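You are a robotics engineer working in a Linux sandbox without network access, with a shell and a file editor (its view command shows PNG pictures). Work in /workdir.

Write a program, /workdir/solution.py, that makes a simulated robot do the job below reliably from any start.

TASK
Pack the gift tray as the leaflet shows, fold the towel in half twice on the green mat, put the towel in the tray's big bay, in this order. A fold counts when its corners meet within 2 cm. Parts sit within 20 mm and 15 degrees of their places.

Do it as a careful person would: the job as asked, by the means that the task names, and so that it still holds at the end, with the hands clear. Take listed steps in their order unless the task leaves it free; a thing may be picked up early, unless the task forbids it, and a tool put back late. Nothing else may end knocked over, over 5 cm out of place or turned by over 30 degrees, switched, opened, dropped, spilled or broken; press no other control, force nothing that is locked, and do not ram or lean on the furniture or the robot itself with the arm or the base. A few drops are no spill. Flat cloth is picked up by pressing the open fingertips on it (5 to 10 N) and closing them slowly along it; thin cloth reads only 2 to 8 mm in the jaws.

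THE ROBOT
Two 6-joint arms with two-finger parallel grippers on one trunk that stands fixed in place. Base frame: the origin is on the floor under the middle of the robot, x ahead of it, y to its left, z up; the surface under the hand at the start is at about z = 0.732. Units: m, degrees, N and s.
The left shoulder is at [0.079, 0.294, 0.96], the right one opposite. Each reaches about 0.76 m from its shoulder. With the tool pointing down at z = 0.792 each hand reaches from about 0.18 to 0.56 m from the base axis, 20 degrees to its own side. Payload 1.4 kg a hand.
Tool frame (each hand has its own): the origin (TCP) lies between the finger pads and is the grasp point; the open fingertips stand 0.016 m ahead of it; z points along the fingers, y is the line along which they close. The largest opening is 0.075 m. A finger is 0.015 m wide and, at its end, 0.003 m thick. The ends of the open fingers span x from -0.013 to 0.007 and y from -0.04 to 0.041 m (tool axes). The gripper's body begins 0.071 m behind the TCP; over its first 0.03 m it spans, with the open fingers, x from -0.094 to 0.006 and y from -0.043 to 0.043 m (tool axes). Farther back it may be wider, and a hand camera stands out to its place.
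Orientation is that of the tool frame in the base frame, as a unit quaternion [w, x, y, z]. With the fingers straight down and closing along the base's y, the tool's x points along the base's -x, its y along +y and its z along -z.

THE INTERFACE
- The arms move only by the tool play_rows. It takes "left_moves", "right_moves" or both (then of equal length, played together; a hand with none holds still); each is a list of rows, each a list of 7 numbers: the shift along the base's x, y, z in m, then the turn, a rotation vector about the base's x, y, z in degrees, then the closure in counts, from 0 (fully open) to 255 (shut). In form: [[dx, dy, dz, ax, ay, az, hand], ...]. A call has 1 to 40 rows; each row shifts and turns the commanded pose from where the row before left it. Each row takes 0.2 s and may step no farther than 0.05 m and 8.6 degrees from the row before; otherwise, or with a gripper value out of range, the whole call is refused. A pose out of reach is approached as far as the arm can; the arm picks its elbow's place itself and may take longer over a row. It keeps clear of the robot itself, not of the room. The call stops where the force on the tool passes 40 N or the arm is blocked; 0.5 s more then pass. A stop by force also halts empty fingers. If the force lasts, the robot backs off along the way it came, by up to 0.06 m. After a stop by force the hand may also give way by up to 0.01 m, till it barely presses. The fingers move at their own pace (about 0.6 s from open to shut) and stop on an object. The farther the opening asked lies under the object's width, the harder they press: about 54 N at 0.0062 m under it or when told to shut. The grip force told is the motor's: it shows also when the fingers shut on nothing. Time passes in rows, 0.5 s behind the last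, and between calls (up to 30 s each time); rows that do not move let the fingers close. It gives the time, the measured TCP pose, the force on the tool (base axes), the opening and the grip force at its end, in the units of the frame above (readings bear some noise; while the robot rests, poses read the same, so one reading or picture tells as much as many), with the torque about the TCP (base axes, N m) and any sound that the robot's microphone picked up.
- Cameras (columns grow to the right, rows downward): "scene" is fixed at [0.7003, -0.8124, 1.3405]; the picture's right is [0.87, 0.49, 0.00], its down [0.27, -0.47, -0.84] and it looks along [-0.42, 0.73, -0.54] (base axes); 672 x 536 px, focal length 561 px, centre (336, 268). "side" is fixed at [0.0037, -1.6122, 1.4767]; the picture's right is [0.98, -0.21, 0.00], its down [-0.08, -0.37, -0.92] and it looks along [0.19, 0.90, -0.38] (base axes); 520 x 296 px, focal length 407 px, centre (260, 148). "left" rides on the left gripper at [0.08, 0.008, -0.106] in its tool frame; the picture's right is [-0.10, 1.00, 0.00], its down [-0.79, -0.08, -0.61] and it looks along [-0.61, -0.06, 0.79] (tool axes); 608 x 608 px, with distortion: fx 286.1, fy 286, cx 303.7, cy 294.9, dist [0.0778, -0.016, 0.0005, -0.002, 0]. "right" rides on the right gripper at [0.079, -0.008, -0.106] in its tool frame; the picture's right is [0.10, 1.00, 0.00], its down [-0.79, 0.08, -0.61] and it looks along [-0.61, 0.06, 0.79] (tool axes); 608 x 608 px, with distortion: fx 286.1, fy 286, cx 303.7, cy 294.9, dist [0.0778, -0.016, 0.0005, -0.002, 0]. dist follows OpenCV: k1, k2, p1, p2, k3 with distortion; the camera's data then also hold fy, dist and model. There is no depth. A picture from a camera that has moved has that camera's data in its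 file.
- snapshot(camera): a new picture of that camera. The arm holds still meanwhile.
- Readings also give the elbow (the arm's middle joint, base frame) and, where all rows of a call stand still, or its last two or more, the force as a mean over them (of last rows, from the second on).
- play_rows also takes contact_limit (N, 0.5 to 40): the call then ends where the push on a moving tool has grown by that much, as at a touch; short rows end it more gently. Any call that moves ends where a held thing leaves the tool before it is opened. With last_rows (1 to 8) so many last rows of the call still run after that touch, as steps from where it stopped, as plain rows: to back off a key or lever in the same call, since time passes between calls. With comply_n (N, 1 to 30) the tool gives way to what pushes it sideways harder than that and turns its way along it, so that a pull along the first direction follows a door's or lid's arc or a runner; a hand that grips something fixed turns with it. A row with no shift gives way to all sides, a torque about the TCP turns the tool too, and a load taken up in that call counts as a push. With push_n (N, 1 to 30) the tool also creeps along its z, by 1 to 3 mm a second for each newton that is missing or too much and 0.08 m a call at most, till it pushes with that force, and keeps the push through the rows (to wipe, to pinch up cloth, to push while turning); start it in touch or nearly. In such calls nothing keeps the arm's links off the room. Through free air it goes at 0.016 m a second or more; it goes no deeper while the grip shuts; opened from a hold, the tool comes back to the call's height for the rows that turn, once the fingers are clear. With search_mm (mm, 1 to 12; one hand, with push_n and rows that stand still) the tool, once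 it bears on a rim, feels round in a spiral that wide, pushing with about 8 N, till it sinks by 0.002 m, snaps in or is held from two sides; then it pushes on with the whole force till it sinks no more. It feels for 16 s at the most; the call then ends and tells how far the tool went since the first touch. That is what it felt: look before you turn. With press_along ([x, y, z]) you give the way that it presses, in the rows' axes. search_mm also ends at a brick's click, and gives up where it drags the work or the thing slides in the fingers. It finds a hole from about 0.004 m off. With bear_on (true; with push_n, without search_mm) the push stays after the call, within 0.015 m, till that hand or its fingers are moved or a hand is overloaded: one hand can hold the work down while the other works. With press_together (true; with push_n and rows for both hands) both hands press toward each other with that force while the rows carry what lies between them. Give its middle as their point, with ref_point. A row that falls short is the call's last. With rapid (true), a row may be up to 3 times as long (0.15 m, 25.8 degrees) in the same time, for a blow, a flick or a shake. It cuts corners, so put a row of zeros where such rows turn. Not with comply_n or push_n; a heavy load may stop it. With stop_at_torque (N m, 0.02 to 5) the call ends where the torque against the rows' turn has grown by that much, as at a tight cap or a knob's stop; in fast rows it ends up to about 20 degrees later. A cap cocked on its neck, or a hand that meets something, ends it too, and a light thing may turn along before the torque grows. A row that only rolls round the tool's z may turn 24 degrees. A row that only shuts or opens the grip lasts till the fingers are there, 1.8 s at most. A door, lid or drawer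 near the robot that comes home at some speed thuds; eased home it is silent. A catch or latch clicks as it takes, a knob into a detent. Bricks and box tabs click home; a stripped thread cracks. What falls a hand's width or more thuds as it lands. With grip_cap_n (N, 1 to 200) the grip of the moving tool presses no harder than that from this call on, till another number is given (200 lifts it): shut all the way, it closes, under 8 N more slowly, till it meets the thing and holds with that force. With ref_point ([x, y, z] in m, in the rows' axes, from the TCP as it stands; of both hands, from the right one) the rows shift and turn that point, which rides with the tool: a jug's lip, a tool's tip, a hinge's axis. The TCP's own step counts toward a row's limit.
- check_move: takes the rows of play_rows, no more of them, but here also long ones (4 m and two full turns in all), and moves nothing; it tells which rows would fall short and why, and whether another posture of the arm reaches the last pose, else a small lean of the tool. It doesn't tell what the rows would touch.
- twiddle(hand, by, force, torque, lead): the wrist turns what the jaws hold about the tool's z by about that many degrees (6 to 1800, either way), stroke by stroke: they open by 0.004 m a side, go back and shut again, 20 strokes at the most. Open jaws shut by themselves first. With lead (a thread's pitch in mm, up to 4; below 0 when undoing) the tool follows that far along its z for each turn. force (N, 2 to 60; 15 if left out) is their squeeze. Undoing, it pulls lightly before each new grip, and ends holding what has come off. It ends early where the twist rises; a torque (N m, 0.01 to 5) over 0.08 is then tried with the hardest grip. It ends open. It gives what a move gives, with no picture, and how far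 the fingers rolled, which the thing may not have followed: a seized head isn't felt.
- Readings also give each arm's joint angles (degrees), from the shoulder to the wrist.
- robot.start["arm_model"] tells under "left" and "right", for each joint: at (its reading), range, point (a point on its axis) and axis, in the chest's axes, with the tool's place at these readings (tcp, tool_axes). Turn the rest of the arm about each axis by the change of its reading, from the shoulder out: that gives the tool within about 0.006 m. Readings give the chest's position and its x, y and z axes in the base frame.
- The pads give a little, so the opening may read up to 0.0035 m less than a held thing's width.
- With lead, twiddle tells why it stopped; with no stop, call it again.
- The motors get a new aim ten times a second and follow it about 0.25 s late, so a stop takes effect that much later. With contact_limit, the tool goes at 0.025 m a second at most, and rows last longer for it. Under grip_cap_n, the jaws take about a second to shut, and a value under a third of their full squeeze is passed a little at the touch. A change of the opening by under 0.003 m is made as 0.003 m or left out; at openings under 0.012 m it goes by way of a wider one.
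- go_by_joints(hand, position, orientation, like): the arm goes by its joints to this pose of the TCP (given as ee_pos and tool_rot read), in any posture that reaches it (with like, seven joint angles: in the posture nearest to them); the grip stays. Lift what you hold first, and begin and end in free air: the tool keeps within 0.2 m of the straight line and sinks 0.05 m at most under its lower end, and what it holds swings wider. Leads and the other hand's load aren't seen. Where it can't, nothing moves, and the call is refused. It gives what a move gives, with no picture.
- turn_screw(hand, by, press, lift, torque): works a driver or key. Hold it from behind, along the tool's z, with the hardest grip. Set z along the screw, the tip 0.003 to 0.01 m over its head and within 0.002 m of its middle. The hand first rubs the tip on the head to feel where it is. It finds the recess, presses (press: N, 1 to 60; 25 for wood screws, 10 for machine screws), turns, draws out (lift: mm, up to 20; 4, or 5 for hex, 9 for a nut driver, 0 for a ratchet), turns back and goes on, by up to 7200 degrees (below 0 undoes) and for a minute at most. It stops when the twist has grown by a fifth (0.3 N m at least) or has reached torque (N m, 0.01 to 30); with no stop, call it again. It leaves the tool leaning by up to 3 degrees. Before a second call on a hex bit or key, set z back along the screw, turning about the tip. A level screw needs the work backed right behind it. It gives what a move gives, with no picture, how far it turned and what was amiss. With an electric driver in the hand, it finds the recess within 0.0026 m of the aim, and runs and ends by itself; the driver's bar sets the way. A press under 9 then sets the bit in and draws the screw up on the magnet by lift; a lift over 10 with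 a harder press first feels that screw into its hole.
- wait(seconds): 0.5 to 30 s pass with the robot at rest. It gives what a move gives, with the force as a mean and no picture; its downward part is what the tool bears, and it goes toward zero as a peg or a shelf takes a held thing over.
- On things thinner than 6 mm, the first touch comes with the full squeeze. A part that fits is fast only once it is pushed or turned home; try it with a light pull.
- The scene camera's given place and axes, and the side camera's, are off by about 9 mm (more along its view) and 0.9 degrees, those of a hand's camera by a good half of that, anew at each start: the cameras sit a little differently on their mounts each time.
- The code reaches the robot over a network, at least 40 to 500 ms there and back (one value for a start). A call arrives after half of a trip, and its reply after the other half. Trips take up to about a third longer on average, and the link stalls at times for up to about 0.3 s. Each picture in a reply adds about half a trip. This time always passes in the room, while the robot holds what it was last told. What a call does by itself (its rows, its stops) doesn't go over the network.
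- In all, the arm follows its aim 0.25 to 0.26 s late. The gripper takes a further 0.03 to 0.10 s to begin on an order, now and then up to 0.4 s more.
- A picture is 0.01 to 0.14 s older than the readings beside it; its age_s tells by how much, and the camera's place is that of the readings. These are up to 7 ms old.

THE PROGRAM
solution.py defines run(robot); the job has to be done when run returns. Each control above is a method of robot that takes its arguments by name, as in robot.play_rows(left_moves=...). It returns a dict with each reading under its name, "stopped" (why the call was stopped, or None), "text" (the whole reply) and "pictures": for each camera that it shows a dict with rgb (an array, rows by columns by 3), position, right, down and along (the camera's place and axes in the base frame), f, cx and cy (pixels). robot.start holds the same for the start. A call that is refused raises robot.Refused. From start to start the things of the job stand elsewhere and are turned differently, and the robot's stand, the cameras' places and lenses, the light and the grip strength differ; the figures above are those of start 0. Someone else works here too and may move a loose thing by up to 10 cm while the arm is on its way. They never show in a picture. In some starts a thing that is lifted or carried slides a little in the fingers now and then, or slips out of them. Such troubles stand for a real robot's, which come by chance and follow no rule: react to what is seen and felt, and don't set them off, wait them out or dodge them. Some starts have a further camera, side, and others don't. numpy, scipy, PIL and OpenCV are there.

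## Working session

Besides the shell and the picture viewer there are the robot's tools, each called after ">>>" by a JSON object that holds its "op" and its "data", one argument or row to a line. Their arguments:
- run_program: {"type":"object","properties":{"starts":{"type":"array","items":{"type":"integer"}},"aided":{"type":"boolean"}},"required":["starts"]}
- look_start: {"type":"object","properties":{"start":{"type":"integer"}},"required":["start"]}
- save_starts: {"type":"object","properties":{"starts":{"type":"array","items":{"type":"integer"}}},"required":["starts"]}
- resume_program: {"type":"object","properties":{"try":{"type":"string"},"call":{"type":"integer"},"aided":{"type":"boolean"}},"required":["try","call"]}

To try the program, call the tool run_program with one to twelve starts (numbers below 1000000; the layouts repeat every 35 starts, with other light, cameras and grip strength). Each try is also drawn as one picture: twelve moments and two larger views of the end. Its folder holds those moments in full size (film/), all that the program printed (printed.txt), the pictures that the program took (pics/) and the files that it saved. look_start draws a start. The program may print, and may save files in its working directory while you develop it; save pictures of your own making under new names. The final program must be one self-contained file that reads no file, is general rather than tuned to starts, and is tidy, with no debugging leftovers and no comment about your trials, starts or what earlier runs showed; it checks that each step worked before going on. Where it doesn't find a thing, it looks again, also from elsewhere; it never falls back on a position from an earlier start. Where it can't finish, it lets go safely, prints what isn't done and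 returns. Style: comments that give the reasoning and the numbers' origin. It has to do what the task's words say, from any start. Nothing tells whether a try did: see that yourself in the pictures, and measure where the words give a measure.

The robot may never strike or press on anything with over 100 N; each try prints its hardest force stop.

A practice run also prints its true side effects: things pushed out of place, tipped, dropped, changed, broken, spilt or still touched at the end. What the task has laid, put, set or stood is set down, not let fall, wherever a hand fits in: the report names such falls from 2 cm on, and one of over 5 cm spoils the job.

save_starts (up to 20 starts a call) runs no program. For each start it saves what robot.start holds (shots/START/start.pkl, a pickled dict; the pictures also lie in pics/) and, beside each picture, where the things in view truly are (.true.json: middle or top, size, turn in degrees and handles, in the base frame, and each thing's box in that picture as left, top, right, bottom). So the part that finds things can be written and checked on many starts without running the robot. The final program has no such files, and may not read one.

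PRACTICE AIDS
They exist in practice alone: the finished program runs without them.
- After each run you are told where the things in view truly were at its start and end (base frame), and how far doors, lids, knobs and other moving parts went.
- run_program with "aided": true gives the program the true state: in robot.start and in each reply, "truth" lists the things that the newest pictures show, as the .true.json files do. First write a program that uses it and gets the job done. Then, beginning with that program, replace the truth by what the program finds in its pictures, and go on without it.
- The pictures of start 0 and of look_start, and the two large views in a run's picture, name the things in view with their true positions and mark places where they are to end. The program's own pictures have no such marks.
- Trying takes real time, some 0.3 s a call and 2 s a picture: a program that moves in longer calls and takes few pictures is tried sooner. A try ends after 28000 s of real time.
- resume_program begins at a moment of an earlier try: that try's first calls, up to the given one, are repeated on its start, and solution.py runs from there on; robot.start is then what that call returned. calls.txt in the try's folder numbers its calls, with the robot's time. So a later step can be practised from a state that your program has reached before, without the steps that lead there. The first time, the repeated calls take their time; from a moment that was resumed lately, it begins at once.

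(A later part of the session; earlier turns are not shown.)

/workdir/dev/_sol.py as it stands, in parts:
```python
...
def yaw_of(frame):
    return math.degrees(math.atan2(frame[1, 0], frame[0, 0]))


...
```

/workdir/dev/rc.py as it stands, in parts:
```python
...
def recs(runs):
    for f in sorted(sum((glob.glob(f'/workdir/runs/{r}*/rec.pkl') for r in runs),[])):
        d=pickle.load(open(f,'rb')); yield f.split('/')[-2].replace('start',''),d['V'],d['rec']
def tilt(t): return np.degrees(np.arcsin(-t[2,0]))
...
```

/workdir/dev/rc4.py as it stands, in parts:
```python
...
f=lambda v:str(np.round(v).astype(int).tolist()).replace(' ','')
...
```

View /workdir/pics/m.png

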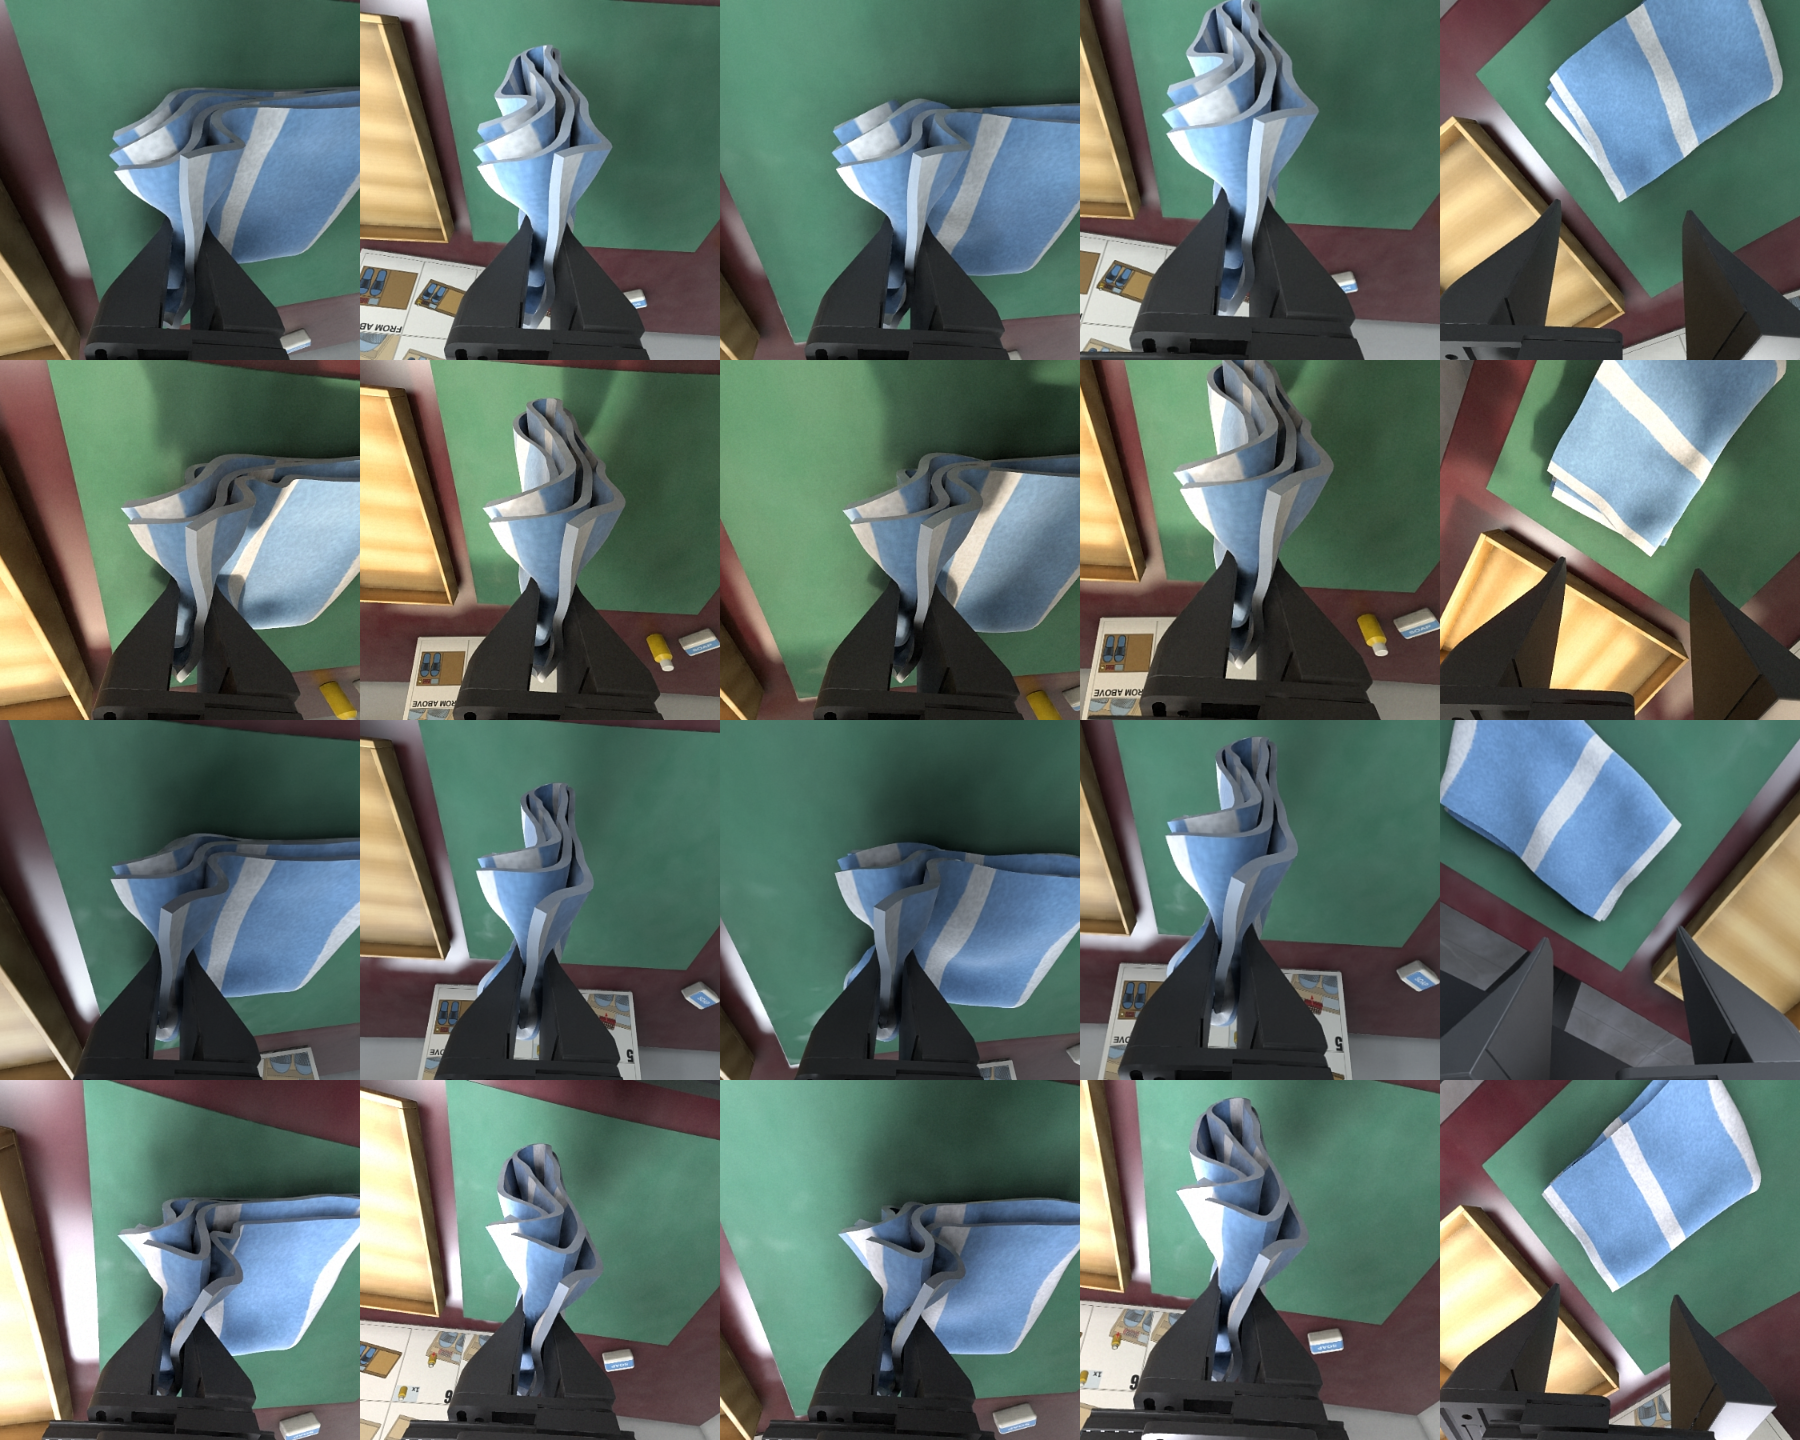

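```bash
cd /workdir/dev && cat e19.py; cat e20.py; cat rc4.py; python3 rc5.py 038 2>&1 | cut -c1-260
```

```text
# screening of grips for the stow, practised on the mat first
def top_pose(T,heading,opening):
    for tilt in sorted(range(-24,45,4),key=lambda t:abs(t-4)):
        tool=tip_pose(carry(T.frame,(0,0,.001+4*LAYER)),yaw_of(T.frame)+heading,tilt)
        if T.usable('right',tool,opening): return tool
    raise Trouble('no top pose')
def paddle(T,Q,push,along,start,end):
    arms=T.arms; d=Q[:3,:2]@push; base=carry(Q,np.r_[along,0]); base[2]=TRAY_FLOOR_Z+.005
    h=wrap(math.degrees(math.atan2(d[1],d[0]))+90-30,180)+30
    for tilt in sorted(range(-24,45,4),key=lambda t:abs(t-8)):
        P=[tip_pose(base+s*d+z*UP,h,tilt) for s,z in((start,.07),(start,.01),(start,0),(end,0),(end-.008,0),(end-.008,.07))]
        if arms.reach('right',P,room=3.) is not None: break
    else: return out('!NO PADDLE')
    arms.travel('right',arms.reach('right',P[:1])[0],T.space,.004)
    for p in (P[0],P[1],P[2],P[3],P[3]): arms.move({'right':[p]},pace=.2)
    rec('pushed',T,['right'],snap=True)
    arms.move({'right':P[4:]},pace=.3); T.scene.look_at(carry(arms.calibration.tray,np.r_[BAY_MIDDLE,0]),.28,steep=True); rec('squared',T)
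def cycle(T,p,final):
    arms,tray=T.arms,T.arms.calibration.tray; k=p['kind']; PRESS['push_n']=p['N']
    BITES[4]=Bite(p['inset'],p['opening'],.0085,.055,False,[(OPEN,.07)])
    rec('cycle',T,p=p,final=final); out('CYCLE',p,final)
    outward,along={'A':(RIGHT,NEAR),'B':(FAR,RIGHT),'C':(FAR,RIGHT),'D':(NEAR,RIGHT)}[k]; heading=0 if k=='A' else 90
    tool=top_pose(T,heading,p['opening']) if k in'AB' else T.pinch_pose('right',outward,along,[0])[0]
    Q=tray@flat_pose(0,.09,0,90 if k=='A' else -90) if final else arms.calibration.mat@flat_pose(-.045,-.085,0,0)
    if final: Q=shifted(Q,Q[:3,:2]@(.012*RIGHT+.008*NEAR))
    d=Q[:3,:2]@outward; h=yaw_of(Q)+heading
    if k in'AB':
        way=[(Q[:3,3]+z*UP,0) for z in(.14,.08,.022)]; up=[(T.frame[:3,3]+z*UP,0) for z in(.06,.14)]
    else:
        E=carry(Q,np.r_[outward*(T.half[0]-.055)+along*(T.half[1]-p['inset']),0]); b=10*(1 if k=='C' else -1)
        way=[(E-.06*d+.15*UP,0),(E-.06*d+.10*UP,0),(E+.026*UP,b)]
        G=fingertips(tool)-.008*UP; up=[(G-a*T.direction(outward)+z*UP,0) for a,z in((.02,.06),(.05,.15))]
    over,touching,laid=(T.hanging_pose(x,h,b) for x,b in way); up=[T.hanging_pose(x,yaw_of(T.frame)+heading,b) for x,b in up]
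    if T.pinch(outward,{'right':along},{'right':tool}) is None: T.measure(); rec('missed',T); return False
    arms.move({'right':up},pace=.4); rec('hanging',T,['right'],snap=True)
    if hasattr(arms.robot,'snapshot'): arms.robot.snapshot('scene')
    arms.follow({'right':joint_line(arms.joints['right'],arms.reach('right',[over])[0])},pace=.5)
    arms.move({'right':pose_line(over,touching,laid)[1:]},pace=.3)
    T.let_go({'right':laid})
    if final:
        try: T.check_stowed()
        except Trouble as e: out('!CHECK',e)
        rec('stowed',T); Q=tray@flat_pose(0,.09,0,90 if k=='A' else -90)
        paddle(T,Q,NEAR,.055*RIGHT,-.076,.088-.131-.004)
        paddle(T,Q,RIGHT,.025*NEAR,-.112,.128-.196-.004)
    else:
        T.frame=Q; T.measure()
    return True
def pick(k=None):
    k=k or R.choice('BBBACCD')
    return dict(kind=k,inset=R.choice((.095,.075)) if k in'CD' else .095,opening=.074,N=10 if k in'AB' else 7)
def experiment(tap,arms):
    DESCENT[2]=1.2; sc=Scene(arms); sc.explore(); T=Towel(sc); checkpoint(tap,T)
    T.fold_first(); T.fold_second(); kinds=R.sample('BCD',3)+['A']; kinds=R.choice((kinds[:3],kinds[:2]+['A'],['A']+kinds[:2]))
    for k in kinds:
        try: cycle(T,pick(k),False)
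        except Trouble as e:
            out('!TROUBLE',e)
            if 'cannot' not in str(e) and 'no top' not in str(e): raise
    for k in range(3):
        if cycle(T,pick(R.choice('BC')),True): break
    withdraw(sc)
# top pinch near the corners, spread flat again
def top_pose(T,point,heading,opening):
    for tilt in sorted(range(-24,45,4),key=lambda t:abs(t-4)):
        tool=tip_pose(point,heading,tilt)
        if T.usable('right',tool,opening): return tool
    raise Trouble('no top pose')
def spread_out(T,tool,p,d):
    arms=T.arms
    for _ in range(2): arms.move({'right':[tool]},pace=.3)
    arms.grip(['right'],0,rows=5,push_n=p['N2'],press_along=[0,0,-1]); rec('down',T,['right'])
    steps=np.linspace(arms.opening['right'],p['opening'],16)[1:]; steps=np.r_[steps,steps[-1],steps[-1]]
    arms.send({'right':[pose(p['pinned']*c/2*d) for c in np.r_[0,steps-arms.opening['right']]]},{'right':steps})
    for _ in range(2): arms.rise('right',.03)
    rec('left',T,['right'])
def cycle(T,p,final):
    arms,tray=T.arms,T.arms.calibration.tray; k=p['kind']; o=p['opening']; PRESS['push_n']=p['N']
    BITES[4]=Bite(p['inset'],o,.0085,.055,False,[(OPEN,.07)])
    rec('cycle',T,p=p,final=final); out('CYCLE',p,final)
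    outward,along={'A':(RIGHT,NEAR),'B':(FAR,RIGHT)}[k]; heading=0 if k=='A' else 90; z=(.001+4*LAYER)*UP
    Q=tray@flat_pose(0,.09,0,90 if k=='A' else -90) if final else arms.calibration.mat@flat_pose(-.045,-.085,0,0)
    d=Q[:3,:2]@outward; h=yaw_of(Q)+heading
    if k=='A':
        G=T.edge_point(RIGHT,NEAR)-(p['margin']+o/2)*T.direction(RIGHT)
        E=carry(Q,np.r_[NEAR*(T.half[0]-p['inset'])+RIGHT*(.1-p['margin']-o/2-p['pinned']*(o-.014)/2),0]); L=.195-p['margin']-o
        way=[E-(L+.005)*d+.16*UP,E-(L+.005)*d+(L+.025)*UP,E+.008*d+.04*UP]; up=[G-a*T.direction(RIGHT)+b*UP for a,b in((.01,.06),(.06,.16))]
    else:
        G=T.frame[:3,3]; E=Q[:3,3]; way=[E-.012*d+.14*UP,E-.012*d+.06*UP,E+.025*UP]; up=[G+b*UP for b in(.06,.14)]
    tool=top_pose(T,G+z,yaw_of(T.frame)+heading,o); laid=top_pose(T,E+z,h,o)
    way=[T.hanging_pose(x,h,0) for x in way]; up=[T.hanging_pose(x,yaw_of(T.frame)+heading,0) for x in up]
    if T.pinch(outward,{'right':along},{'right':tool}) is None: T.measure(); rec('missed',T); return False
    arms.move({'right':up},pace=.4); rec('hanging',T,['right'],snap=True)
    if hasattr(arms.robot,'snapshot'): arms.robot.snapshot('scene')
    arms.follow({'right':joint_line(arms.joints['right'],arms.reach('right',way[:1])[0])},pace=.5)
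    arms.move({'right':pose_line(*way,shifted(laid,.008*UP))[1:]},pace=.3)
    spread_out(T,laid,p,d)
    if final:
        try: T.check_stowed()
        except Trouble as e: out('!CHECK',e)
        rec('stowed',T)
    else:
        T.frame=Q; T.measure()
    return True
def pick(k):
    return dict(kind=k,inset=R.choice((.035,.055)) if k=='A' else .095,opening=R.choice((.074,.060)),margin=.024,N=9,N2=5,pinned=R.choice((0,1))*(k=='A'))
def experiment(tap,arms):
    DESCENT[2]=1.1; sc=Scene(arms); sc.explore(); T=Towel(sc); checkpoint(tap,T)
    T.fold_first(); T.fold_second()
    for k in R.sample('AAB',3):
        try: cycle(T,pick(k),False)
        except Trouble as e:
            out('!TROUBLE',e)
            if 'cannot' not in str(e) and 'no top' not in str(e): raise
    for k in range(3):
        if cycle(T,pick('A'),True): break
    withdraw(sc)
from rc import *
f=lambda v:str(np.round(v).astype(int).tolist()).replace(' ','')
def uv(r,final):
    t=r['truth']*1e3
    return t if final else np.c_[-t[:,1],t[:,0],t[:,2]]
def cycles(runs):
    for n,V,R in recs(runs):
        ks=[k for k,r in enumerate(R) if r['kind']=='cycle']
        for k,k2 in zip(ks,ks[1:]+[len(R)]):
            c={r['kind']:r for r in R[k:k2]}; c['after']=c.get('stowed') or c.get('measured'); yield n,c
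if __name__=='__main__':
  rows=[]
  for n,c in cycles(sys.argv[1:]):
    p=c['cycle']['p']; final=c['cycle']['final']; a=uv(c['cycle'],False); ps=' '.join('%s=%s'%(k[:3],v) for k,v in p.items() if k not in('inset','drag','flat','lean'))
    if 'landed' not in c or not c['after'] or not c['pinched']['ok']: print(n,ps,'FAILED',c.get('pinched',{}).get('w'),c.get('shut',{}).get('w')); continue
    b=uv(c['after'],final); l=uv(c['landed'],final); q=uv(c['pinched'],False)
    rel=lambda x:(x[1:]-x[0])[:,:2]
    print(n,'T' if final else 'm',ps,'w%.0f'%(c['landed']['w']['right']*1e3),'before',f(rel(a)),'d pinched',f(rel(q)-rel(a)),'landed',f(rel(l)-rel(a)),'end',f(rel(b)-rel(a)),'S %.0f>%.0f'%(spread(a),spread(b)))
038_105 0 m A 0.095 0.074 None ok w14.8 left before [[-7,-7],[2,-22],[2,-9]] stop 0 z [3,8,7,19] wl 14.8 change [[4,-4],[0,-14],[0,-15]] S 22>36
038_106 0 m A 0.095 0.074 None ok w14.6 left before [[-2,-5],[2,-17],[3,-5]] stop 0 z [3,9,13,22] wl 14.6 change [[4,-6],[11,-17],[6,-26]] S 17>36
038_107 0 m B 0.095 0.074 None ok w13.9 measured before [[0,-4],[-1,-2],[4,-3]] stop 1 z [3,9,15,20] wl 13.9 change [[-13,0],[-14,-10],[-20,-7]] S 5>19
038_107 1 m C 0.095 0.074 None ok w8.6 measured before [[-13,-4],[-15,-12],[-16,-10]] stop 1 z [3,8,14,19] wl 8.3 change [[14,-6],[-46,55],[-43,26]] S 19>82
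038_107 2 m A 0.095 0.074 None ok w12.1 left before [[1,-10],[-61,43],[-59,16]] stop 0 z [3,10,7,3] wl 11.9 change [[-14,91],[-6,40],[-11,27]] S 82>107
Traceback (most recent call last):
  File "/workdir/dev/rc5.py", line 12, in <module>
    print(n,j,'T' if final else 'm',p['kind'],p['inset'],p['opening'],p.get('pinned'),'ok' if c.get('pinched',{}).get('ok') else 'MISS','w%.1f'%(c['pinched']['w']['right']*1e3) if 'pinched' in c else '',last['kind'],'before',f(rel(a)),'stop',int(bool(c['shut']
                                                                                                                                                                                                                                                           ~^^^^^^^^
KeyError: 'shut'
```

```bash
cd /workdir/dev && cat e18.py; python3 rc4.py 036 037 2>&1 | cut -c1-280; python3 rc4.py 035 2>&1 | cut -c1-280 | head -40
```

```text
# stow by the crease end, practised on the mat first
def cycle(T,p,final):
    arms,tray=T.arms,T.arms.calibration.tray
    BITES[4]=Bite(p['inset'],p['opening'],.0098,.06,p['pinned'],[(OPEN,.07)])
    rec('cycle',T,p=p,final=final); out('CYCLE',p,final)
    tool=T.pinch_pose('right',LEFT,NEAR,[0])[0]; d=T.direction(LEFT); bite=p['opening']-OUTSIDE
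    G=T.edge_point(LEFT,NEAR)-bite*d; Lh=.197-bite; h=yaw_of(T.frame)
    peeled,hanging=(T.hanging_pose(G-a*d+z*UP,h,-10) for a,z in((.025,.075),(.085,.2)))
    if final: E,d,h=carry(tray,(.115-Lh-p['drag'],BAY_MIDDLE[1]-T.half[0]+p['inset'],0)),-tray[:3,0],yaw_of(tray)+90
    else:
        mat=arms.calibration.mat; d,h=mat[:3,1],yaw_of(mat); E=carry(mat,(-.125+p['inset'],-.19+Lh,0))
    S=E-(Lh+p['drag'])*d
    over,touching,low,laid=(T.hanging_pose(x,h,b) for x,b in((S+.2*UP,-5),(S+(Lh+.015)*UP,-5),(E-p['flat']*d+(p['z']+.003)*UP,p['lean']),(E+p['z']*UP,p['lean'])))
    if T.pinch(LEFT,{'right':NEAR},{'right':tool}) is None: T.measure(); return False
    arms.move({'right':[peeled]},pace=.4); arms.move({'right':[hanging]},pace=.5); rec('hanging',T,['right'],snap=True)
    arms.follow({'right':joint_line(arms.joints['right'],arms.reach('right',[over])[0])},pace=.5)
    arms.move({'right':pose_line(over,touching,low,laid)[1:]},pace=.3)
    T.let_go({'right':laid})
    if final:
        try: T.check_stowed()
        except Trouble as e: out('!CHECK',e)
        rec('stowed',T)
    else:
        T.frame=arms.calibration.mat@flat_pose(-.06,-.095,0,0); T.measure()
    return True
def pick():
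    o,pin=R.choice(((.074,True),(.05,True),(.06,True),(.06,False)))
    return dict(inset=.062,opening=o,pinned=pin,drag=.02,flat=.02,z=R.choice((.016,.026)),lean=-12)
def experiment(tap,arms):
    VAR['d']=DESCENT[2]=R.choice((.9,1.4)); sc=Scene(arms); sc.explore(); T=Towel(sc); checkpoint(tap,T)
    T.fold_first(); T.fold_second()
    for k in range(2): cycle(T,pick(),False)
    for k in range(3):
        if cycle(T,pick(),True): break
    withdraw(sc)
037_105 m ope=0.074 pin=True z=0.016 w12 before [[3,-3],[3,-4],[-11,0]] d pinched [[0,0],[0,0],[0,-1]] landed [[-1,6],[4,17],[1,4]] end [[-1,6],[4,16],[1,3]] S 15>19
037_105 m ope=0.074 pin=True z=0.026 w13 before [[2,3],[7,12],[-10,3]] d pinched [[-1,0],[-2,0],[-4,0]] landed [[1,3],[2,9],[0,3]] end [[1,3],[2,9],[0,3]] S 19>24
037_105 ope=0.05 pin=True z=0.016 FAILED {'right': 0.075} {'right': 0.0094}
037_105 T ope=0.06 pin=True z=0.016 w12 before [[1,6],[4,20],[-15,4]] d pinched [[0,0],[-1,0],[-3,0]] landed [[4,2],[11,13],[8,5]] end [[5,2],[11,12],[10,4]] S 25>35
037_106 ope=0.05 pin=True z=0.016 FAILED {'right': 0.0751} {'right': 0.0084}
037_106 ope=0.05 pin=True z=0.026 FAILED {'right': 0.0748} {'right': 0.0213}
037_106 T ope=0.05 pin=True z=0.016 w10 before [[3,-4],[10,2],[-8,0]] d pinched [[0,-1],[-1,0],[-1,0]] landed [[-3,-1],[10,25],[9,6]] end [[-2,-1],[11,25],[10,6]] S 18>38
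037_107 m ope=0.06 pin=False z=0.016 w12 before [[1,0],[11,1],[3,4]] d pinched [[1,0],[1,0],[-2,-3]] landed [[11,10],[18,15],[10,-1]] end [[11,9],[19,15],[11,-1]] S 11>34
037_107 m ope=0.074 pin=True z=0.026 w12 before [[12,9],[30,16],[14,3]] d pinched [[0,2],[-3,1],[-8,-1]] landed [[-14,-2],[-10,10],[-11,8]] end [[-14,-2],[-10,9],[-11,8]] S 34>32
037_107 T ope=0.06 pin=False z=0.016 w12 before [[-2,7],[20,25],[3,11]] d pinched [[-1,0],[-3,1],[-5,-1]] landed [[11,1],[15,2],[15,0]] end [[11,2],[16,3],[16,1]] S 32>46
037_110 m ope=0.074 pin=True z=0.016 w11 before [[3,1],[12,5],[3,11]] d pinched [[-1,1],[-2,2],[-8,-2]] landed [[9,7],[12,16],[3,0]] end [[9,7],[13,15],[4,-1]] S 13>32
037_110 m ope=0.06 pin=True z=0.016 w10 before [[12,8],[25,20],[7,10]] d pinched [[-1,0],[-3,-2],[-5,-2]] landed [[-15,4],[-14,4],[-18,2]] end [[-15,4],[-14,4],[-17,1]] S 32>26
037_110 T ope=0.074 pin=True z=0.026 w12 before [[-3,12],[11,24],[-10,11]] d pinched [[-8,0],[-8,-1],[-8,-3]] landed [[-10,-4],[-6,4],[5,1]] end [[-9,-5],[-5,3],[6,1]] S 26>28
037_112 m ope=0.06 pin=False z=0.026 w11 before [[4,-3],[-1,-1],[-4,-2]] d pinched [[-1,0],[0,0],[-6,-4]] landed [[7,11],[10,16],[4,6]] end [[7,11],[11,16],[4,6]] S 8>18
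037_112 ope=0.05 pin=True z=0.026 FAILED {'right': 0.0746} {'right': 0.0132}
037_112 T ope=0.06 pin=True z=0.016 w10 before [[10,9],[2,14],[-12,3]] d pinched [[0,0],[0,0],[0,0]] landed [[5,8],[20,17],[34,16]] end [[5,8],[21,17],[35,15]] S 23>39
037_116 ope=0.05 pin=True z=0.026 FAILED {'right': 0.0748} {'right': 0.0092}
037_116 ope=0.05 pin=True z=0.016 FAILED {'right': 0.0748} {'right': 0.0135}
037_116 ope=0.05 pin=True z=0.016 FAILED {'right': 0.0751} {'right': 0.0092}
037_116 ope=0.05 pin=True z=0.016 FAILED {'right': 0.0748} {'right': 0.0095}
037_116 ope=0.05 pin=True z=0.026 FAILED {'right': 0.0748} {'right': 0.014}
037_123 m ope=0.06 pin=False z=0.016 w12 before [[2,-4],[12,3],[-1,0]] d pinched [[0,0],[-1,1],[-4,-3]] landed [[7,8],[14,16],[6,1]] end [[7,8],[14,16],[6,1]] S 13>32
037_123 m ope=0.05 pin=True z=0.026 w10 before [[9,4],[26,19],[5,1]] d pinched [[0,0],[-2,0],[-2,0]] landed [[5,-4],[0,-14],[2,-18]] end [[5,-4],[0,-14],[2,-18]] S 32>29
037_123 T ope=0.06 pin=True z=0.026 w11 before [[14,0],[26,5],[7,-17]] d pinched [[0,0],[0,1],[-1,1]] landed [[3,8],[7,21],[8,24]] end [[4,9],[8,21],[9,24]] S 29>43
037_124 m ope=0.074 pin=True z=0.026 w12 before [[1,-3],[8,4],[-1,2]] d pinched [[0,1],[0,1],[-5,-1]] landed [[1,2],[12,18],[3,4]] end [[1,2],[12,18],[3,4]] S 10>30
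037_124 m ope=0.06 pin=False z=0.016 w11 before [[2,-1],[20,22],[2,6]] d pinched [[-3,1],[-4,0],[-6,-1]] landed [[14,7],[16,11],[15,11]] end [[13,7],[15,9],[15,10]] S 30>47
037_124 T ope=0.074 pin=True z=0.026 w11 before [[15,6],[35,31],[17,16]] d pinched [[-1,0],[-2,1],[-5,0]] landed [[-12,-6],[-8,-3],[-18,-6]] end [[-12,-6],[-9,-3],[-18,-6]] S 47>38
037_126 m ope=0.074 pin=True z=0.016 w12 before [[1,-4],[11,4],[-1,0]] d pinched [[-1,0],[-1,-1],[-4,-3]] landed [[-2,0],[4,12],[-3,-5]] end [[-2,0],[5,12],[-3,-5]] S 13>29
037_126 m ope=0.06 pin=True z=0.016 w12 before [[-1,-4],[16,16],[-4,-5]] d pinched [[0,0],[-1,1],[-2,0]] landed [[-5,-1],[-1,-2],[2,-3]] end [[-5,-1],[0,-2],[3,-3]] S 29>29
037_126 T ope=0.06 pin=False z=0.016 w11 before [[-6,-5],[16,14],[-1,-8]] d pinched [[0,1],[-1,1],[-6,1]] landed [[-4,1],[-2,16],[2,14]] end [[-3,2],[-1,16],[3,15]] S 29>41
037_131 m ope=0.06 pin=False z=0.016 w10 before [[3,-4],[13,1],[8,-1]] d pinched [[-2,-1],[-2,-2],[-9,-4]] landed [[8,5],[27,14],[24,3]] end [[8,4],[26,13],[21,2]] S 13>41
037_131 m ope=0.06 pin=False z=0.016 w11 before [[11,0],[39,14],[29,1]] d pinched [[-1,0],[-3,0],[-10,-1]] landed [[-16,-1],[-21,5],[-27,4]] end [[-16,-1],[-21,5],[-26,4]] S 41>30
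037_131 T ope=0.05 pin=True z=0.026 w10 before [[-5,-1],[18,19],[3,5]] d pinched [[-1,0],[-2,0],[-8,-2]] landed [[-6,-2],[-4,-5],[-6,-9]] end [[-6,-2],[-3,-6],[-6,-9]] S 30>31
```

```bash
cd /workdir/dev && python3 rc.py 2 036 037 038 039 040 | sed -e 's/{}//' | cut -c1-250 | sort -k1.1,1.3 -s | head -60; cat > t_b.py <<'EOF'
from rc4 import *
for n,V,R in recs(sys.argv[1:]):
    ms=[r for r in R if r['kind'] in('measured','stowed') and r['layers']>1]
    ps=[r for r in R if r['kind']=='pressed' and r['layers']==4]
    print(n,f(R[0]['mat'][:2,3]*1e3),[round(tilt(p['tool']['right'])) for p in ps])
    for r in ms: print('    ',r['layers'],f(r['truth']*1e3),f(r['frame'][:2,3]*1e3),round(yaw_of(r['frame'])))
EOF
python3 t_b.py 040
```

```text
  N 50 tries 1.0±0.3(0.2) tilt 3.3±7.9(-0.1) ltilt 5.8±7.0(-0.0) lbank -14.6±16.6(0.4) bite 36.5±1.4(0.0) cy -15.8±1.7(-0.0) w 6.7±0.5(0.1) slide 3.3±1.3(0.3) slide2 -0.2±8.6(0.1) slide3 1.9±2.6(-0.5) land 25.7±3.5(0.0) z 16.0±2.2(-0.3) flap3 24.1±3.
036_104 {'d': 2.5} tries 1 tilt -4 ltilt -4 lbank -16 bite 38 cy -15 w 7.6 slide 3 slide2 0 slide3 2 land 21 z 15 flap3 23 flap2 35 f1y -8 y1 -4 y2 -16 y3 -4 dx2 -6 dx3 -4 x1 -6 x2 -6 x3 -9 z3 23 S 17
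036_70 {'d': 2.5} tries 1 tilt -4 ltilt -16 lbank -34 bite 38 cy -16 w 6.2 slide 4 slide2 -3 slide3 9 land 18 z 20 flap3 19 flap2 29 f1y -13 y1 -6 y2 -20 y3 -10 dx2 -1 dx3 -2 x1 -5 x2 -2 x3 8 z3 20 S 20
036_73 {'d': 2.5} tries 1 tilt -9 ltilt 0 lbank 14 bite 37 cy -17 w 7.5 slide 5 slide2 0 slide3 2 land 22 z 12 flap3 28 flap2 41 f1y -9 y1 -4 y2 -21 y3 -8 dx2 1 dx3 -1 x1 -7 x2 -8 x3 -5 z3 23 S 22
036_77 {'d': 2.5} tries 1 tilt 8 ltilt 8 lbank -20 bite 36 cy -16 w 6.6 slide 3 slide2 0 slide3 4 land 20 z 17 flap3 17 flap2 28 f1y -12 y1 -6 y2 -12 y3 -1 dx2 1 dx3 1 x1 -4 x2 -1 x3 -2 z3 22 S 12
036_81 {'d': 2.5} tries 1 tilt -16 ltilt 4 lbank -5 bite 37 cy -16 w 6.8 slide 3 slide2 -1 slide3 3 land 20 z 16 flap3 25 flap2 43 f1y -10 y1 -7 y2 -26 y3 -8 dx2 8 dx3 3 x1 -6 x2 3 x3 12 z3 27 S 26
036_86 {'d': 2.5} tries 1 tilt 8 ltilt 8 lbank -21 bite 39 cy -14 w 7.5 slide 3 slide2 0 slide3 3 land 22 z 17 flap3 22 flap2 35 f1y -10 y1 -2 y2 -16 y3 -3 dx2 0 dx3 -2 x1 -5 x2 1 x3 2 z3 22 S 16
036_89 {'d': 2.5} tries 1 tilt 8 ltilt 8 lbank -15 bite 37 cy -13 w 6.5 slide 2 slide2 0 slide3 -0 land 18 z 16 flap3 20 flap2 29 f1y -8 y1 -1 y2 -11 y3 -2 dx2 -7 dx3 -1 x1 -9 x2 -9 x3 -3 z3 21 S 14
036_91 {'d': 0.9} tries 1 tilt 8 ltilt 8 lbank -30 bite 36 cy -17 w 6.7 slide 4 slide2 -10 slide3 3 land 29 z 17 flap3 23 flap2 32 f1y -10 y1 -5 y2 -6 y3 3 dx2 2 dx3 5 x1 1 x2 4 x3 8 z3 21 S 11
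036_93 {'d': 2.5} tries 1 tilt 8 ltilt 12 lbank -5 bite 35 cy -15 w 6.7 slide 3 slide2 0 slide3 3 land 19 z 16 flap3 27 flap2 39 f1y -10 y1 -4 y2 -23 y3 -11 dx2 7 dx3 2 x1 0 x2 7 x3 2 z3 20 S 24
036_96 {'d': 0.9} tries 1 tilt 8 ltilt 12 lbank -4 bite 37 cy -15 w 6.6 slide 3 slide2 -7 slide3 1 land 29 z 14 flap3 27 flap2 28 f1y -12 y1 -6 y2 0 y3 1 dx2 5 dx3 4 x1 -4 x2 -1 x3 -3 z3 22 S 7
037_105 {'d': 0.9} tries 1 tilt -4 ltilt -4 lbank -36 bite 37 cy -17 w 6.0 slide 3 slide2 -15 slide3 4 land 33 z 18 flap3 18 flap2 32 f1y -6 y1 -3 y2 -3 y3 11 dx2 -5 dx3 0 x1 -3 x2 -4 x3 0 z3 20 S 15
037_106 {'d': 0.9} tries 1 tilt 8 ltilt 8 lbank -35 bite 36 cy -16 w 6.7 slide 3 slide2 -7 slide3 1 land 29 z 18 flap3 28 flap2 40 f1y -9 y1 -5 y2 -12 y3 0 dx2 5 dx3 4 x1 -5 x2 0 x3 3 z3 20 S 12
037_107 {'d': 1.4} tries 1 tilt 8 ltilt 8 lbank -20 bite 36 cy -16 w 6.5 slide 5 slide2 -5 slide3 -1 land 26 z 16 flap3 30 flap2 38 f1y -10 y1 -1 y2 -11 y3 -3 dx2 3 dx3 5 x1 0 x2 1 x3 4 z3 22 S 11
037_110 {'d': 1.4} tries 1 tilt 8 ltilt 8 lbank 0 bite 35 cy -15 w 7.0 slide 5 slide2 0 slide3 0 land 25 z 14 flap3 28 flap2 37 f1y -8 y1 -3 y2 -12 y3 -3 dx2 6 dx3 5 x1 1 x2 5 x3 11 z3 27 S 13
037_112 {'d': 0.9} tries 1 tilt 8 ltilt 8 lbank -20 bite 37 cy -20 w 6.4 slide 6 slide2 -10 slide3 2 land 29 z 15 flap3 23 flap2 26 f1y -12 y1 -4 y2 1 y3 4 dx2 0 dx3 4 x1 -3 x2 -1 x3 -2 z3 23 S 8
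037_116 {'d': 0.9} tries 1 tilt -16 ltilt 4 lbank -5 bite 36 cy -17 w 7.3 slide 2 slide2 -4 slide3 0 land 28 z 12 flap3 25 flap2 33 f1y -8 y1 -5 y2 -5 y3 3 dx2 -1 dx3 3 x1 -9 x2 -8 x3 8 z3 26 S 19
037_123 {'d': 0.9} tries 1 tilt 8 ltilt 8 lbank -30 bite 36 cy -17 w 6.8 slide 2 slide2 -8 slide3 9 land 29 z 19 flap3 19 flap2 32 f1y -5 y1 -2 y2 -12 y3 1 dx2 -3 dx3 0 x1 -4 x2 3 x3 0 z3 23 S 13
037_124 {'d': 0.9} tries 1 tilt 8 ltilt 16 lbank -9 bite 36 cy -15 w 6.5 slide 2 slide2 -4 slide3 -1 land 27 z 16 flap3 27 flap2 36 f1y -8 y1 -1 y2 -8 y3 1 dx2 5 dx3 3 x1 -3 x2 4 x3 2 z3 24 S 10
037_126 {'d': 1.4} tries 1 tilt 8 ltilt 16 lbank -19 bite 35 cy -13 w 6.5 slide 1 slide2 -3 slide3 1 land 27 z 18 flap3 25 flap2 37 f1y -10 y1 -1 y2 -11 y3 1 dx2 6 dx3 5 x1 -4 x2 4 x3 0 z3 23 S 13
037_131 {'d': 1.4} tries 1 tilt 8 ltilt 12 lbank -5 bite 36 cy -15 w 6.3 slide 4 slide2 -1 slide3 0 land 19 z 14 flap3 27 flap2 32 f1y -8 y1 -3 y2 -13 y3 -8 dx2 1 dx3 1 x1 -4 x2 1 x3 -1 z3 22 S 13
038_105  tries 1 tilt -4 ltilt -16 lbank -35 bite 37 cy -16 w 6.8 slide 2 slide2 -10 slide3 7 land 26 z 20 flap3 28 flap2 41 f1y -9 y1 -7 y2 -22 y3 -9 dx2 5 dx3 -3 x1 -7 x2 2 x3 2 z3 23 S 22
038_106  tries 1 tilt 8 ltilt 8 lbank -35 bite 36 cy -18 w 6.7 slide 5 slide2 -4 slide3 4 land 25 z 19 flap3 26 flap2 38 f1y -13 y1 -5 y2 -17 y3 -5 dx2 3 dx3 0 x1 -2 x2 2 x3 3 z3 22 S 17
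038_107  tries 1 tilt 9 ltilt 8 lbank -20 bite 37 cy -14 w 6.7 slide 5 slide2 -8 slide3 -1 land 27 z 16 flap3 31 flap2 30 f1y -12 y1 -4 y2 -2 y3 -3 dx2 1 dx3 6 x1 0 x2 -1 x3 4 z3 22 S 5
038_108  tries 1 tilt -4 ltilt 0 lbank 16 bite 36 cy -18 w 6.5 slide 4 slide2 -1 slide3 0 land 25 z 14 flap3 25 flap2 30 f1y -11 y1 -6 y2 -5 y3 0 dx2 2 dx3 2 x1 -6 x2 -8 x3 -2 z3 26 S 9
038_110  tries 1 tilt 9 ltilt 8 lbank 0 bite 35 cy -14 w 6.8 slide 2 slide2 -1 slide3 -1 land 26 z 13 flap3 30 flap2 37 f1y -8 y1 -1 y2 -10 y3 -3 dx2 4 dx3 3 x1 -2 x2 2 x3 3 z3 24 S 10
038_112  tries 1 tilt 8 ltilt 8 lbank -20 bite 35 cy -14 w 6.6 slide 4 slide2 -3 slide3 3 land 26 z 16 flap3 23 flap2 37 f1y -5 y1 -1 y2 -14 y3 0 dx2 3 dx3 5 x1 -3 x2 2 x3 2 z3 24 S 14
038_116  tries 3 tilt -25 ltilt 4 lbank 0 bite 41 cy -16 w 7.0 slide 1 slide2 0 slide3 1 land 31 z 15 flap3 28 flap2 52 f1y -1 y1 6 y2 -22 y3 2 dx2 14 dx3 7 x1 -16 x2 -3 x3 34 z3 26 S 50
038_117  tries 1 tilt 4 ltilt 8 lbank 15 bite 39 cy -12 w 6.6 slide 5 slide2 0 slide3 0 land 23 z 13 flap3 24 flap2 23 f1y -12 y1 -5 y2 0 y3 -1 dx2 -1 dx3 -1 x1 -4 x2 -4 x3 -3 z3 24 S 6
038_123  tries 1 tilt 8 ltilt 8 lbank -36 bite 34 cy -17 w 6.5 slide 4 slide2 -6 slide3 8 land 26 z 20 flap3 22 flap2 35 f1y -6 y1 -2 y2 -17 y3 -4 dx2 0 dx3 3 x1 -3 x2 2 x3 4 z3 22 S 17
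038_124  tries 1 tilt 8 ltilt 8 lbank -15 bite 36 cy -15 w 6.1 slide 3 slide2 -2 slide3 1 land 29 z 17 flap3 22 flap2 40 f1y -6 y1 -1 y2 -12 y3 6 dx2 0 dx3 -2 x1 -4 x2 2 x3 -2 z3 25 S 18
039_140  tries 1 tilt -4 ltilt 0 lbank -36 bite 36 cy -16 w 6.4 slide 3 slide2 -10 slide3 4 land 31 z 17 flap3 22 flap2 32 f1y -8 y1 -5 y2 -5 y3 5 dx2 -1 dx3 3 x1 -9 x2 -5 x3 -5 z3 22 S 11
039_141  tries 1 tilt 8 ltilt 8 lbank -36 bite 36 cy -17 w 6.1 slide 4 slide2 -5 slide3 4 land 23 z 19 flap3 23 flap2 30 f1y -10 y1 -4 y2 -11 y3 -4 dx2 -0 dx3 3 x1 1 x2 3 x3 6 z3 21 S 11
039_142  tries 1 tilt 8 ltilt 8 lbank -20 bite 37 cy -16 w 6.1 slide 4 slide2 -6 slide3 1 land 27 z 16 flap3 23 flap2 31 f1y -10 y1 -3 y2 -5 y3 3 dx2 0 dx3 2 x1 -3 x2 -3 x3 2 z3 25 S 9
039_143  tries 1 tilt -4 ltilt 0 lbank 15 bite 35 cy -17 w 8.0 slide 3 slide2 -1 slide3 0 land 27 z 12 flap3 24 flap2 30 f1y -6 y1 -3 y2 -3 y3 3 dx2 2 dx3 2 x1 -10 x2 -8 x3 -8 z3 26 S 10
039_145  tries 1 tilt 9 ltilt 12 lbank 6 bite 36 cy -13 w 6.8 slide 5 slide2 0 slide3 -1 land 27 z 14 flap3 26 flap2 34 f1y -4 y1 -2 y2 -6 y3 2 dx2 2 dx3 1 x1 -5 x2 -1 x3 -5 z3 25 S 9
039_147  tries 1 tilt 8 ltilt 8 lbank -20 bite 37 cy -14 w 6.6 slide 3 slide2 -3 slide3 1 land 22 z 16 flap3 19 flap2 34 f1y -10 y1 -2 y2 -13 y3 2 dx2 1 dx3 1 x1 -6 x2 -2 x3 7 z3 27 S 17
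039_152  tries 1 tilt 4 ltilt 8 lbank 15 bite 38 cy -13 w 6.5 slide 4 slide2 -2 slide3 1 land 25 z 13 flap3 24 flap2 30 f1y -11 y1 -6 y2 -6 y3 0 dx2 1 dx3 0 x1 -5 x2 -4 x3 -3 z3 26 S 8
039_158  tries 1 tilt 8 ltilt 8 lbank -31 bite 38 cy -18 w 6.8 slide 1 slide2 -3 slide3 5 land 27 z 17 flap3 17 flap2 33 f1y -15 y1 0 y2 -11 y3 5 dx2 2 dx3 -3 x1 -4 x2 3 x3 14 z3 25 S 19
039_159  tries 1 tilt 8 ltilt 8 lbank -15 bite 36 cy -16 w 7.0 slide 1 slide2 -3 slide3 0 land 28 z 15 flap3 23 flap2 33 f1y -7 y1 0 y2 -5 y3 5 dx2 4 dx3 2 x1 -2 x2 5 x3 2 z3 24 S 10
039_161  tries 1 tilt 8 ltilt 12 lbank -25 bite 36 cy -16 w 8.1 slide 2 slide2 -6 slide3 1 land 26 z 17 flap3 21 flap2 32 f1y -7 y1 -2 y2 -7 y3 4 dx2 4 dx3 3 x1 2 x2 6 x3 10 z3 24 S 12
040_175  tries 1 tilt -3 ltilt -16 lbank -35 bite 39 cy -21 w 6.5 slide 4 slide2 12 slide3 5 land 28 z 22 flap3 29 flap2 34 f1y -13 y1 -8 y2 -11 y3 -6 dx2 3 dx3 3 x1 -3 x2 4 x3 20 z3 25 S 23
040_176  tries 1 tilt 7 ltilt 8 lbank -35 bite 33 cy -17 w 6.4 slide 4 slide2 16 slide3 6 land 28 z 19 flap3 23 flap2 34 f1y -8 y1 -5 y2 -12 y3 -1 dx2 4 dx3 4 x1 2 x2 6 x3 5 z3 20 S 13
040_177  tries 1 tilt 8 ltilt 8 lbank -20 bite 35 cy -16 w 6.2 slide 4 slide2 21 slide3 1 land 27 z 15 flap3 25 flap2 27 f1y -13 y1 -4 y2 -1 y3 1 dx2 2 dx3 3 x1 -1 x2 2 x3 6 z3 22 S 9
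040_178  tries 1 tilt -12 ltilt -0 lbank 16 bite 38 cy -16 w 6.4 slide 4 slide2 21 slide3 -0 land 22 z 14 flap3 23 flap2 25 f1y -19 y1 -8 y2 -3 y3 -1 dx2 8 dx3 5 x1 -5 x2 0 x3 17 z3 28 S 23
040_180  tries 1 tilt 8 ltilt 8 lbank 1 bite 34 cy -15 w 6.7 slide 4 slide2 19 slide3 -1 land 26 z 13 flap3 28 flap2 33 f1y -8 y1 -4 y2 -6 y3 -1 dx2 5 dx3 3 x1 -3 x2 2 x3 -2 z3 24 S 6
040_182  tries 1 tilt 8 ltilt 9 lbank -20 bite 36 cy -14 w 6.6 slide 5 slide2 17 slide3 2 land 27 z 16 flap3 20 flap2 31 f1y -8 y1 -2 y2 -6 y3 5 dx2 -1 dx3 -1 x1 -8 x2 -4 x3 -5 z3 21 S 11
040_187  tries 1 tilt 8 ltilt 8 lbank 15 bite 39 cy -17 w 5.5 slide 4 slide2 23 slide3 0 land 23 z 14 flap3 27 flap2 31 f1y -13 y1 -5 y2 -8 y3 -4 dx2 -0 dx3 -1 x1 -7 x2 -6 x3 -4 z3 24 S 10
040_193  tries 1 tilt 8 ltilt 8 lbank -31 bite 37 cy -16 w 6.5 slide 1 slide2 3 slide3 2 land 31 z 16 flap3 18 flap2 31 f1y -5 y1 2 y2 -2 y3 11 dx2 -4 dx3 -0 x1 -7 x2 -4 x3 1 z3 21 S 14
040_194  tries 1 tilt 8 ltilt 8 lbank -15 bite 34 cy -16 w 7.5 slide 2 slide2 4 slide3 1 land 27 z 15 flap3 20 flap2 32 f1y -8 y1 0 y2 -6 y3 6 dx2 1 dx3 1 x1 0 x2 5 x3 2 z3 23 S 12
040_209  tries 1 tilt -4 ltilt 0 lbank -15 bite 36 cy -19 w 7.3 slide 3 slide2 8 slide3 -3 land 29 z 16 flap3 30 flap2 35 f1y -13 y1 -5 y2 -3 y3 2 dx2 3 dx3 3 x1 -3 x2 0 x3 3 z3 22 S 9
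040_175 [344,-70] [0, 8, 0]
     2 [[-118,-199,3],[-122,-206,15],[-134,169,8],[-118,182,3]] [-64,-6] 2
     4 [[-130,-178,3],[-133,-186,10],[-126,-189,18],[-110,-184,25]] [-69,-92] 6
     4 [[38,-32,3],[-104,-165,3],[-101,-171,7],[-89,-165,14]] [-34,-77] -6
     4 [[8,-8,3],[-115,-154,3],[-119,-162,7],[-106,-160,12]] [-54,-72] -6
     4 [[-64,-275,6],[78,-398,6],[87,-406,9],[89,-396,14]] [-54,-72] -6
040_176 [392,-67] [8, 8, 9]
     2 [[-117,-202,3],[-116,-208,9],[-135,170,12],[-136,178,3]] [-62,-8] 2
     4 [[-126,-176,3],[-124,-181,8],[-120,-188,13],[-121,-177,20]] [-61,-94] -2
     4 [[-119,-148,3],[-114,-160,4],[-105,-170,6],[-113,-152,18]] [-47,-69] -2
     4 [[-109,-167,3],[-107,-173,8],[-98,-181,13],[-112,-160,18]] [-52,-75] 4
     4 [[92,-407,6],[93,-409,12],[101,-399,16],[78,-414,21]] [-52,-75] 4
040_177 [397,-17] [8, 8, 8]
     2 [[-117,-202,3],[-119,-207,9],[-138,167,11],[-135,180,3]] [-66,-5] 4
     4 [[-124,-176,3],[-125,-180,9],[-122,-177,16],[-118,-175,22]] [-61,-85] 4
     4 [[-105,-166,3],[-106,-173,9],[-100,-176,14],[-101,-170,20]] [-46,-75] 4
     4 [[49,-21,3],[-116,-159,3],[-109,-166,7],[-109,-158,16]] [-46,-75] 2
040_178 [344,131] [0, 0, 8]
     2 [[-110,-201,3],[-116,-212,11],[-147,162,8],[-127,181,3]] [-69,-8] 4
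     4 [[-120,-176,3],[-125,-184,8],[-120,-179,14],[-103,-177,28]] [-64,-88] 6
     4 [[-103,-152,3],[-108,-166,6],[-107,-165,12],[-90,-163,22]] [-39,-74] -2
     4 [[-107,-161,3],[-107,-178,6],[-106,-174,12],[-94,-168,23]] [-44,-80] -2
     4 [[94,-402,6],[111,-394,9],[102,-395,16],[98,-382,27]] [-44,-80] -2
040_180 [447,78] [8, 8, 8, 8]
     2 [[-114,-202,3],[-116,-209,11],[-134,170,12],[-136,178,3]] [-67,-4] 2
     4 [[-121,-180,3],[-124,-184,9],[-119,-186,14],[-123,-181,24]] [-61,-90] 4
     4 [[-112,-155,3],[-111,-166,7],[-105,-166,13],[-110,-160,22]] [-41,-75] -4
     4 [[-110,-158,3],[-109,-165,8],[-101,-172,12],[-108,-167,19]] [-51,-78] 7
     4 [[97,-395,6],[107,-395,11],[107,-389,16],[100,-396,23]] [-51,-77] 8
040_182 [437,-14] [8, 7, 8]
     2 [[-118,-202,3],[-125,-206,12],[-134,172,12],[-135,180,3]] [-68,-6] 2
     4 [[-125,-178,3],[-133,-180,9],[-129,-184,15],[-130,-173,21]] [-68,-91] -2
     4 [[-96,-168,3],[-105,-172,9],[-99,-175,14],[-111,-157,19]] [-48,-71] 2
     4 [[-90,-171,3],[-100,-174,9],[-90,-178,14],[-107,-157,19]] [-48,-76] 4
     4 [[102,-380,6],[104,-392,11],[108,-383,16],[87,-403,21]] [-48,-76] 4
040_187 [386,140] [8, 8, 8]
     2 [[-109,-199,3],[-115,-207,11],[-120,170,10],[-117,183,3]] [-57,-4] 2
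     4 [[-117,-172,3],[-124,-177,9],[-123,-180,15],[-121,-176,24]] [-57,-85] -2
     4 [[-117,-129,3],[-117,-138,5],[-112,-153,5],[-113,-149,14]] [-46,-66] -4
     4 [[-116,-151,3],[-112,-160,6],[-106,-172,8],[-111,-166,16]] [-50,-77] 1
     4 [[84,-407,6],[91,-401,9],[99,-394,12],[92,-397,21]] [-50,-79] 0
040_193 [446,-61] [8, 8, 8, 8]
     2 [[-119,-201,3],[-126,-198,11],[-129,174,13],[-128,179,3]] [-67,-8] 2
     4 [[-123,-195,3],[-130,-193,9],[-127,-197,14],[-122,-184,21]] [-68,-103] 2
     4 [[-105,-163,3],[-110,-166,8],[-107,-175,13],[-111,-154,20]] [-48,-74] -2
     4 [[-105,-162,3],[-110,-164,9],[-106,-173,13],[-111,-152,20]] [-48,-74] 2
     4 [[92,-408,6],[94,-404,11],[104,-399,16],[83,-403,23]] [-48,-74] 2
040_194 [501,41] [8, 8, 8]
     2 [[-111,-198,3],[-110,-198,16],[-115,172,9],[-118,180,3]] [-56,-1] 2
     4 [[-114,-191,3],[-114,-191,10],[-109,-197,18],[-112,-185,23]] [-52,-96] 2
     4 [[-108,-161,3],[-112,-162,9],[-110,-171,16],[-118,-150,20]] [-47,-76] -6
     4 [[-109,-151,3],[-112,-157,8],[-108,-167,13],[-118,-146,20]] [-42,-77] -10
     4 [[88,-405,6],[92,-401,12],[101,-393,17],[78,-408,24]] [-42,-77] -10
040_209 [348,-15] [4, 8, 7]
     2 [[-112,-201,3],[-116,-206,13],[-134,167,15],[-131,180,3]] [-63,-5] 2
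     4 [[-118,-193,3],[-121,-198,9],[-118,-196,15],[-115,-191,22]] [-63,-100] 4
     4 [[-107,-165,3],[-108,-171,9],[-104,-174,13],[-104,-169,19]] [-49,-80] 2
     4 [[-107,-164,3],[-112,-161,8],[-106,-172,12],[-106,-167,19]] [-49,-80] 2
```

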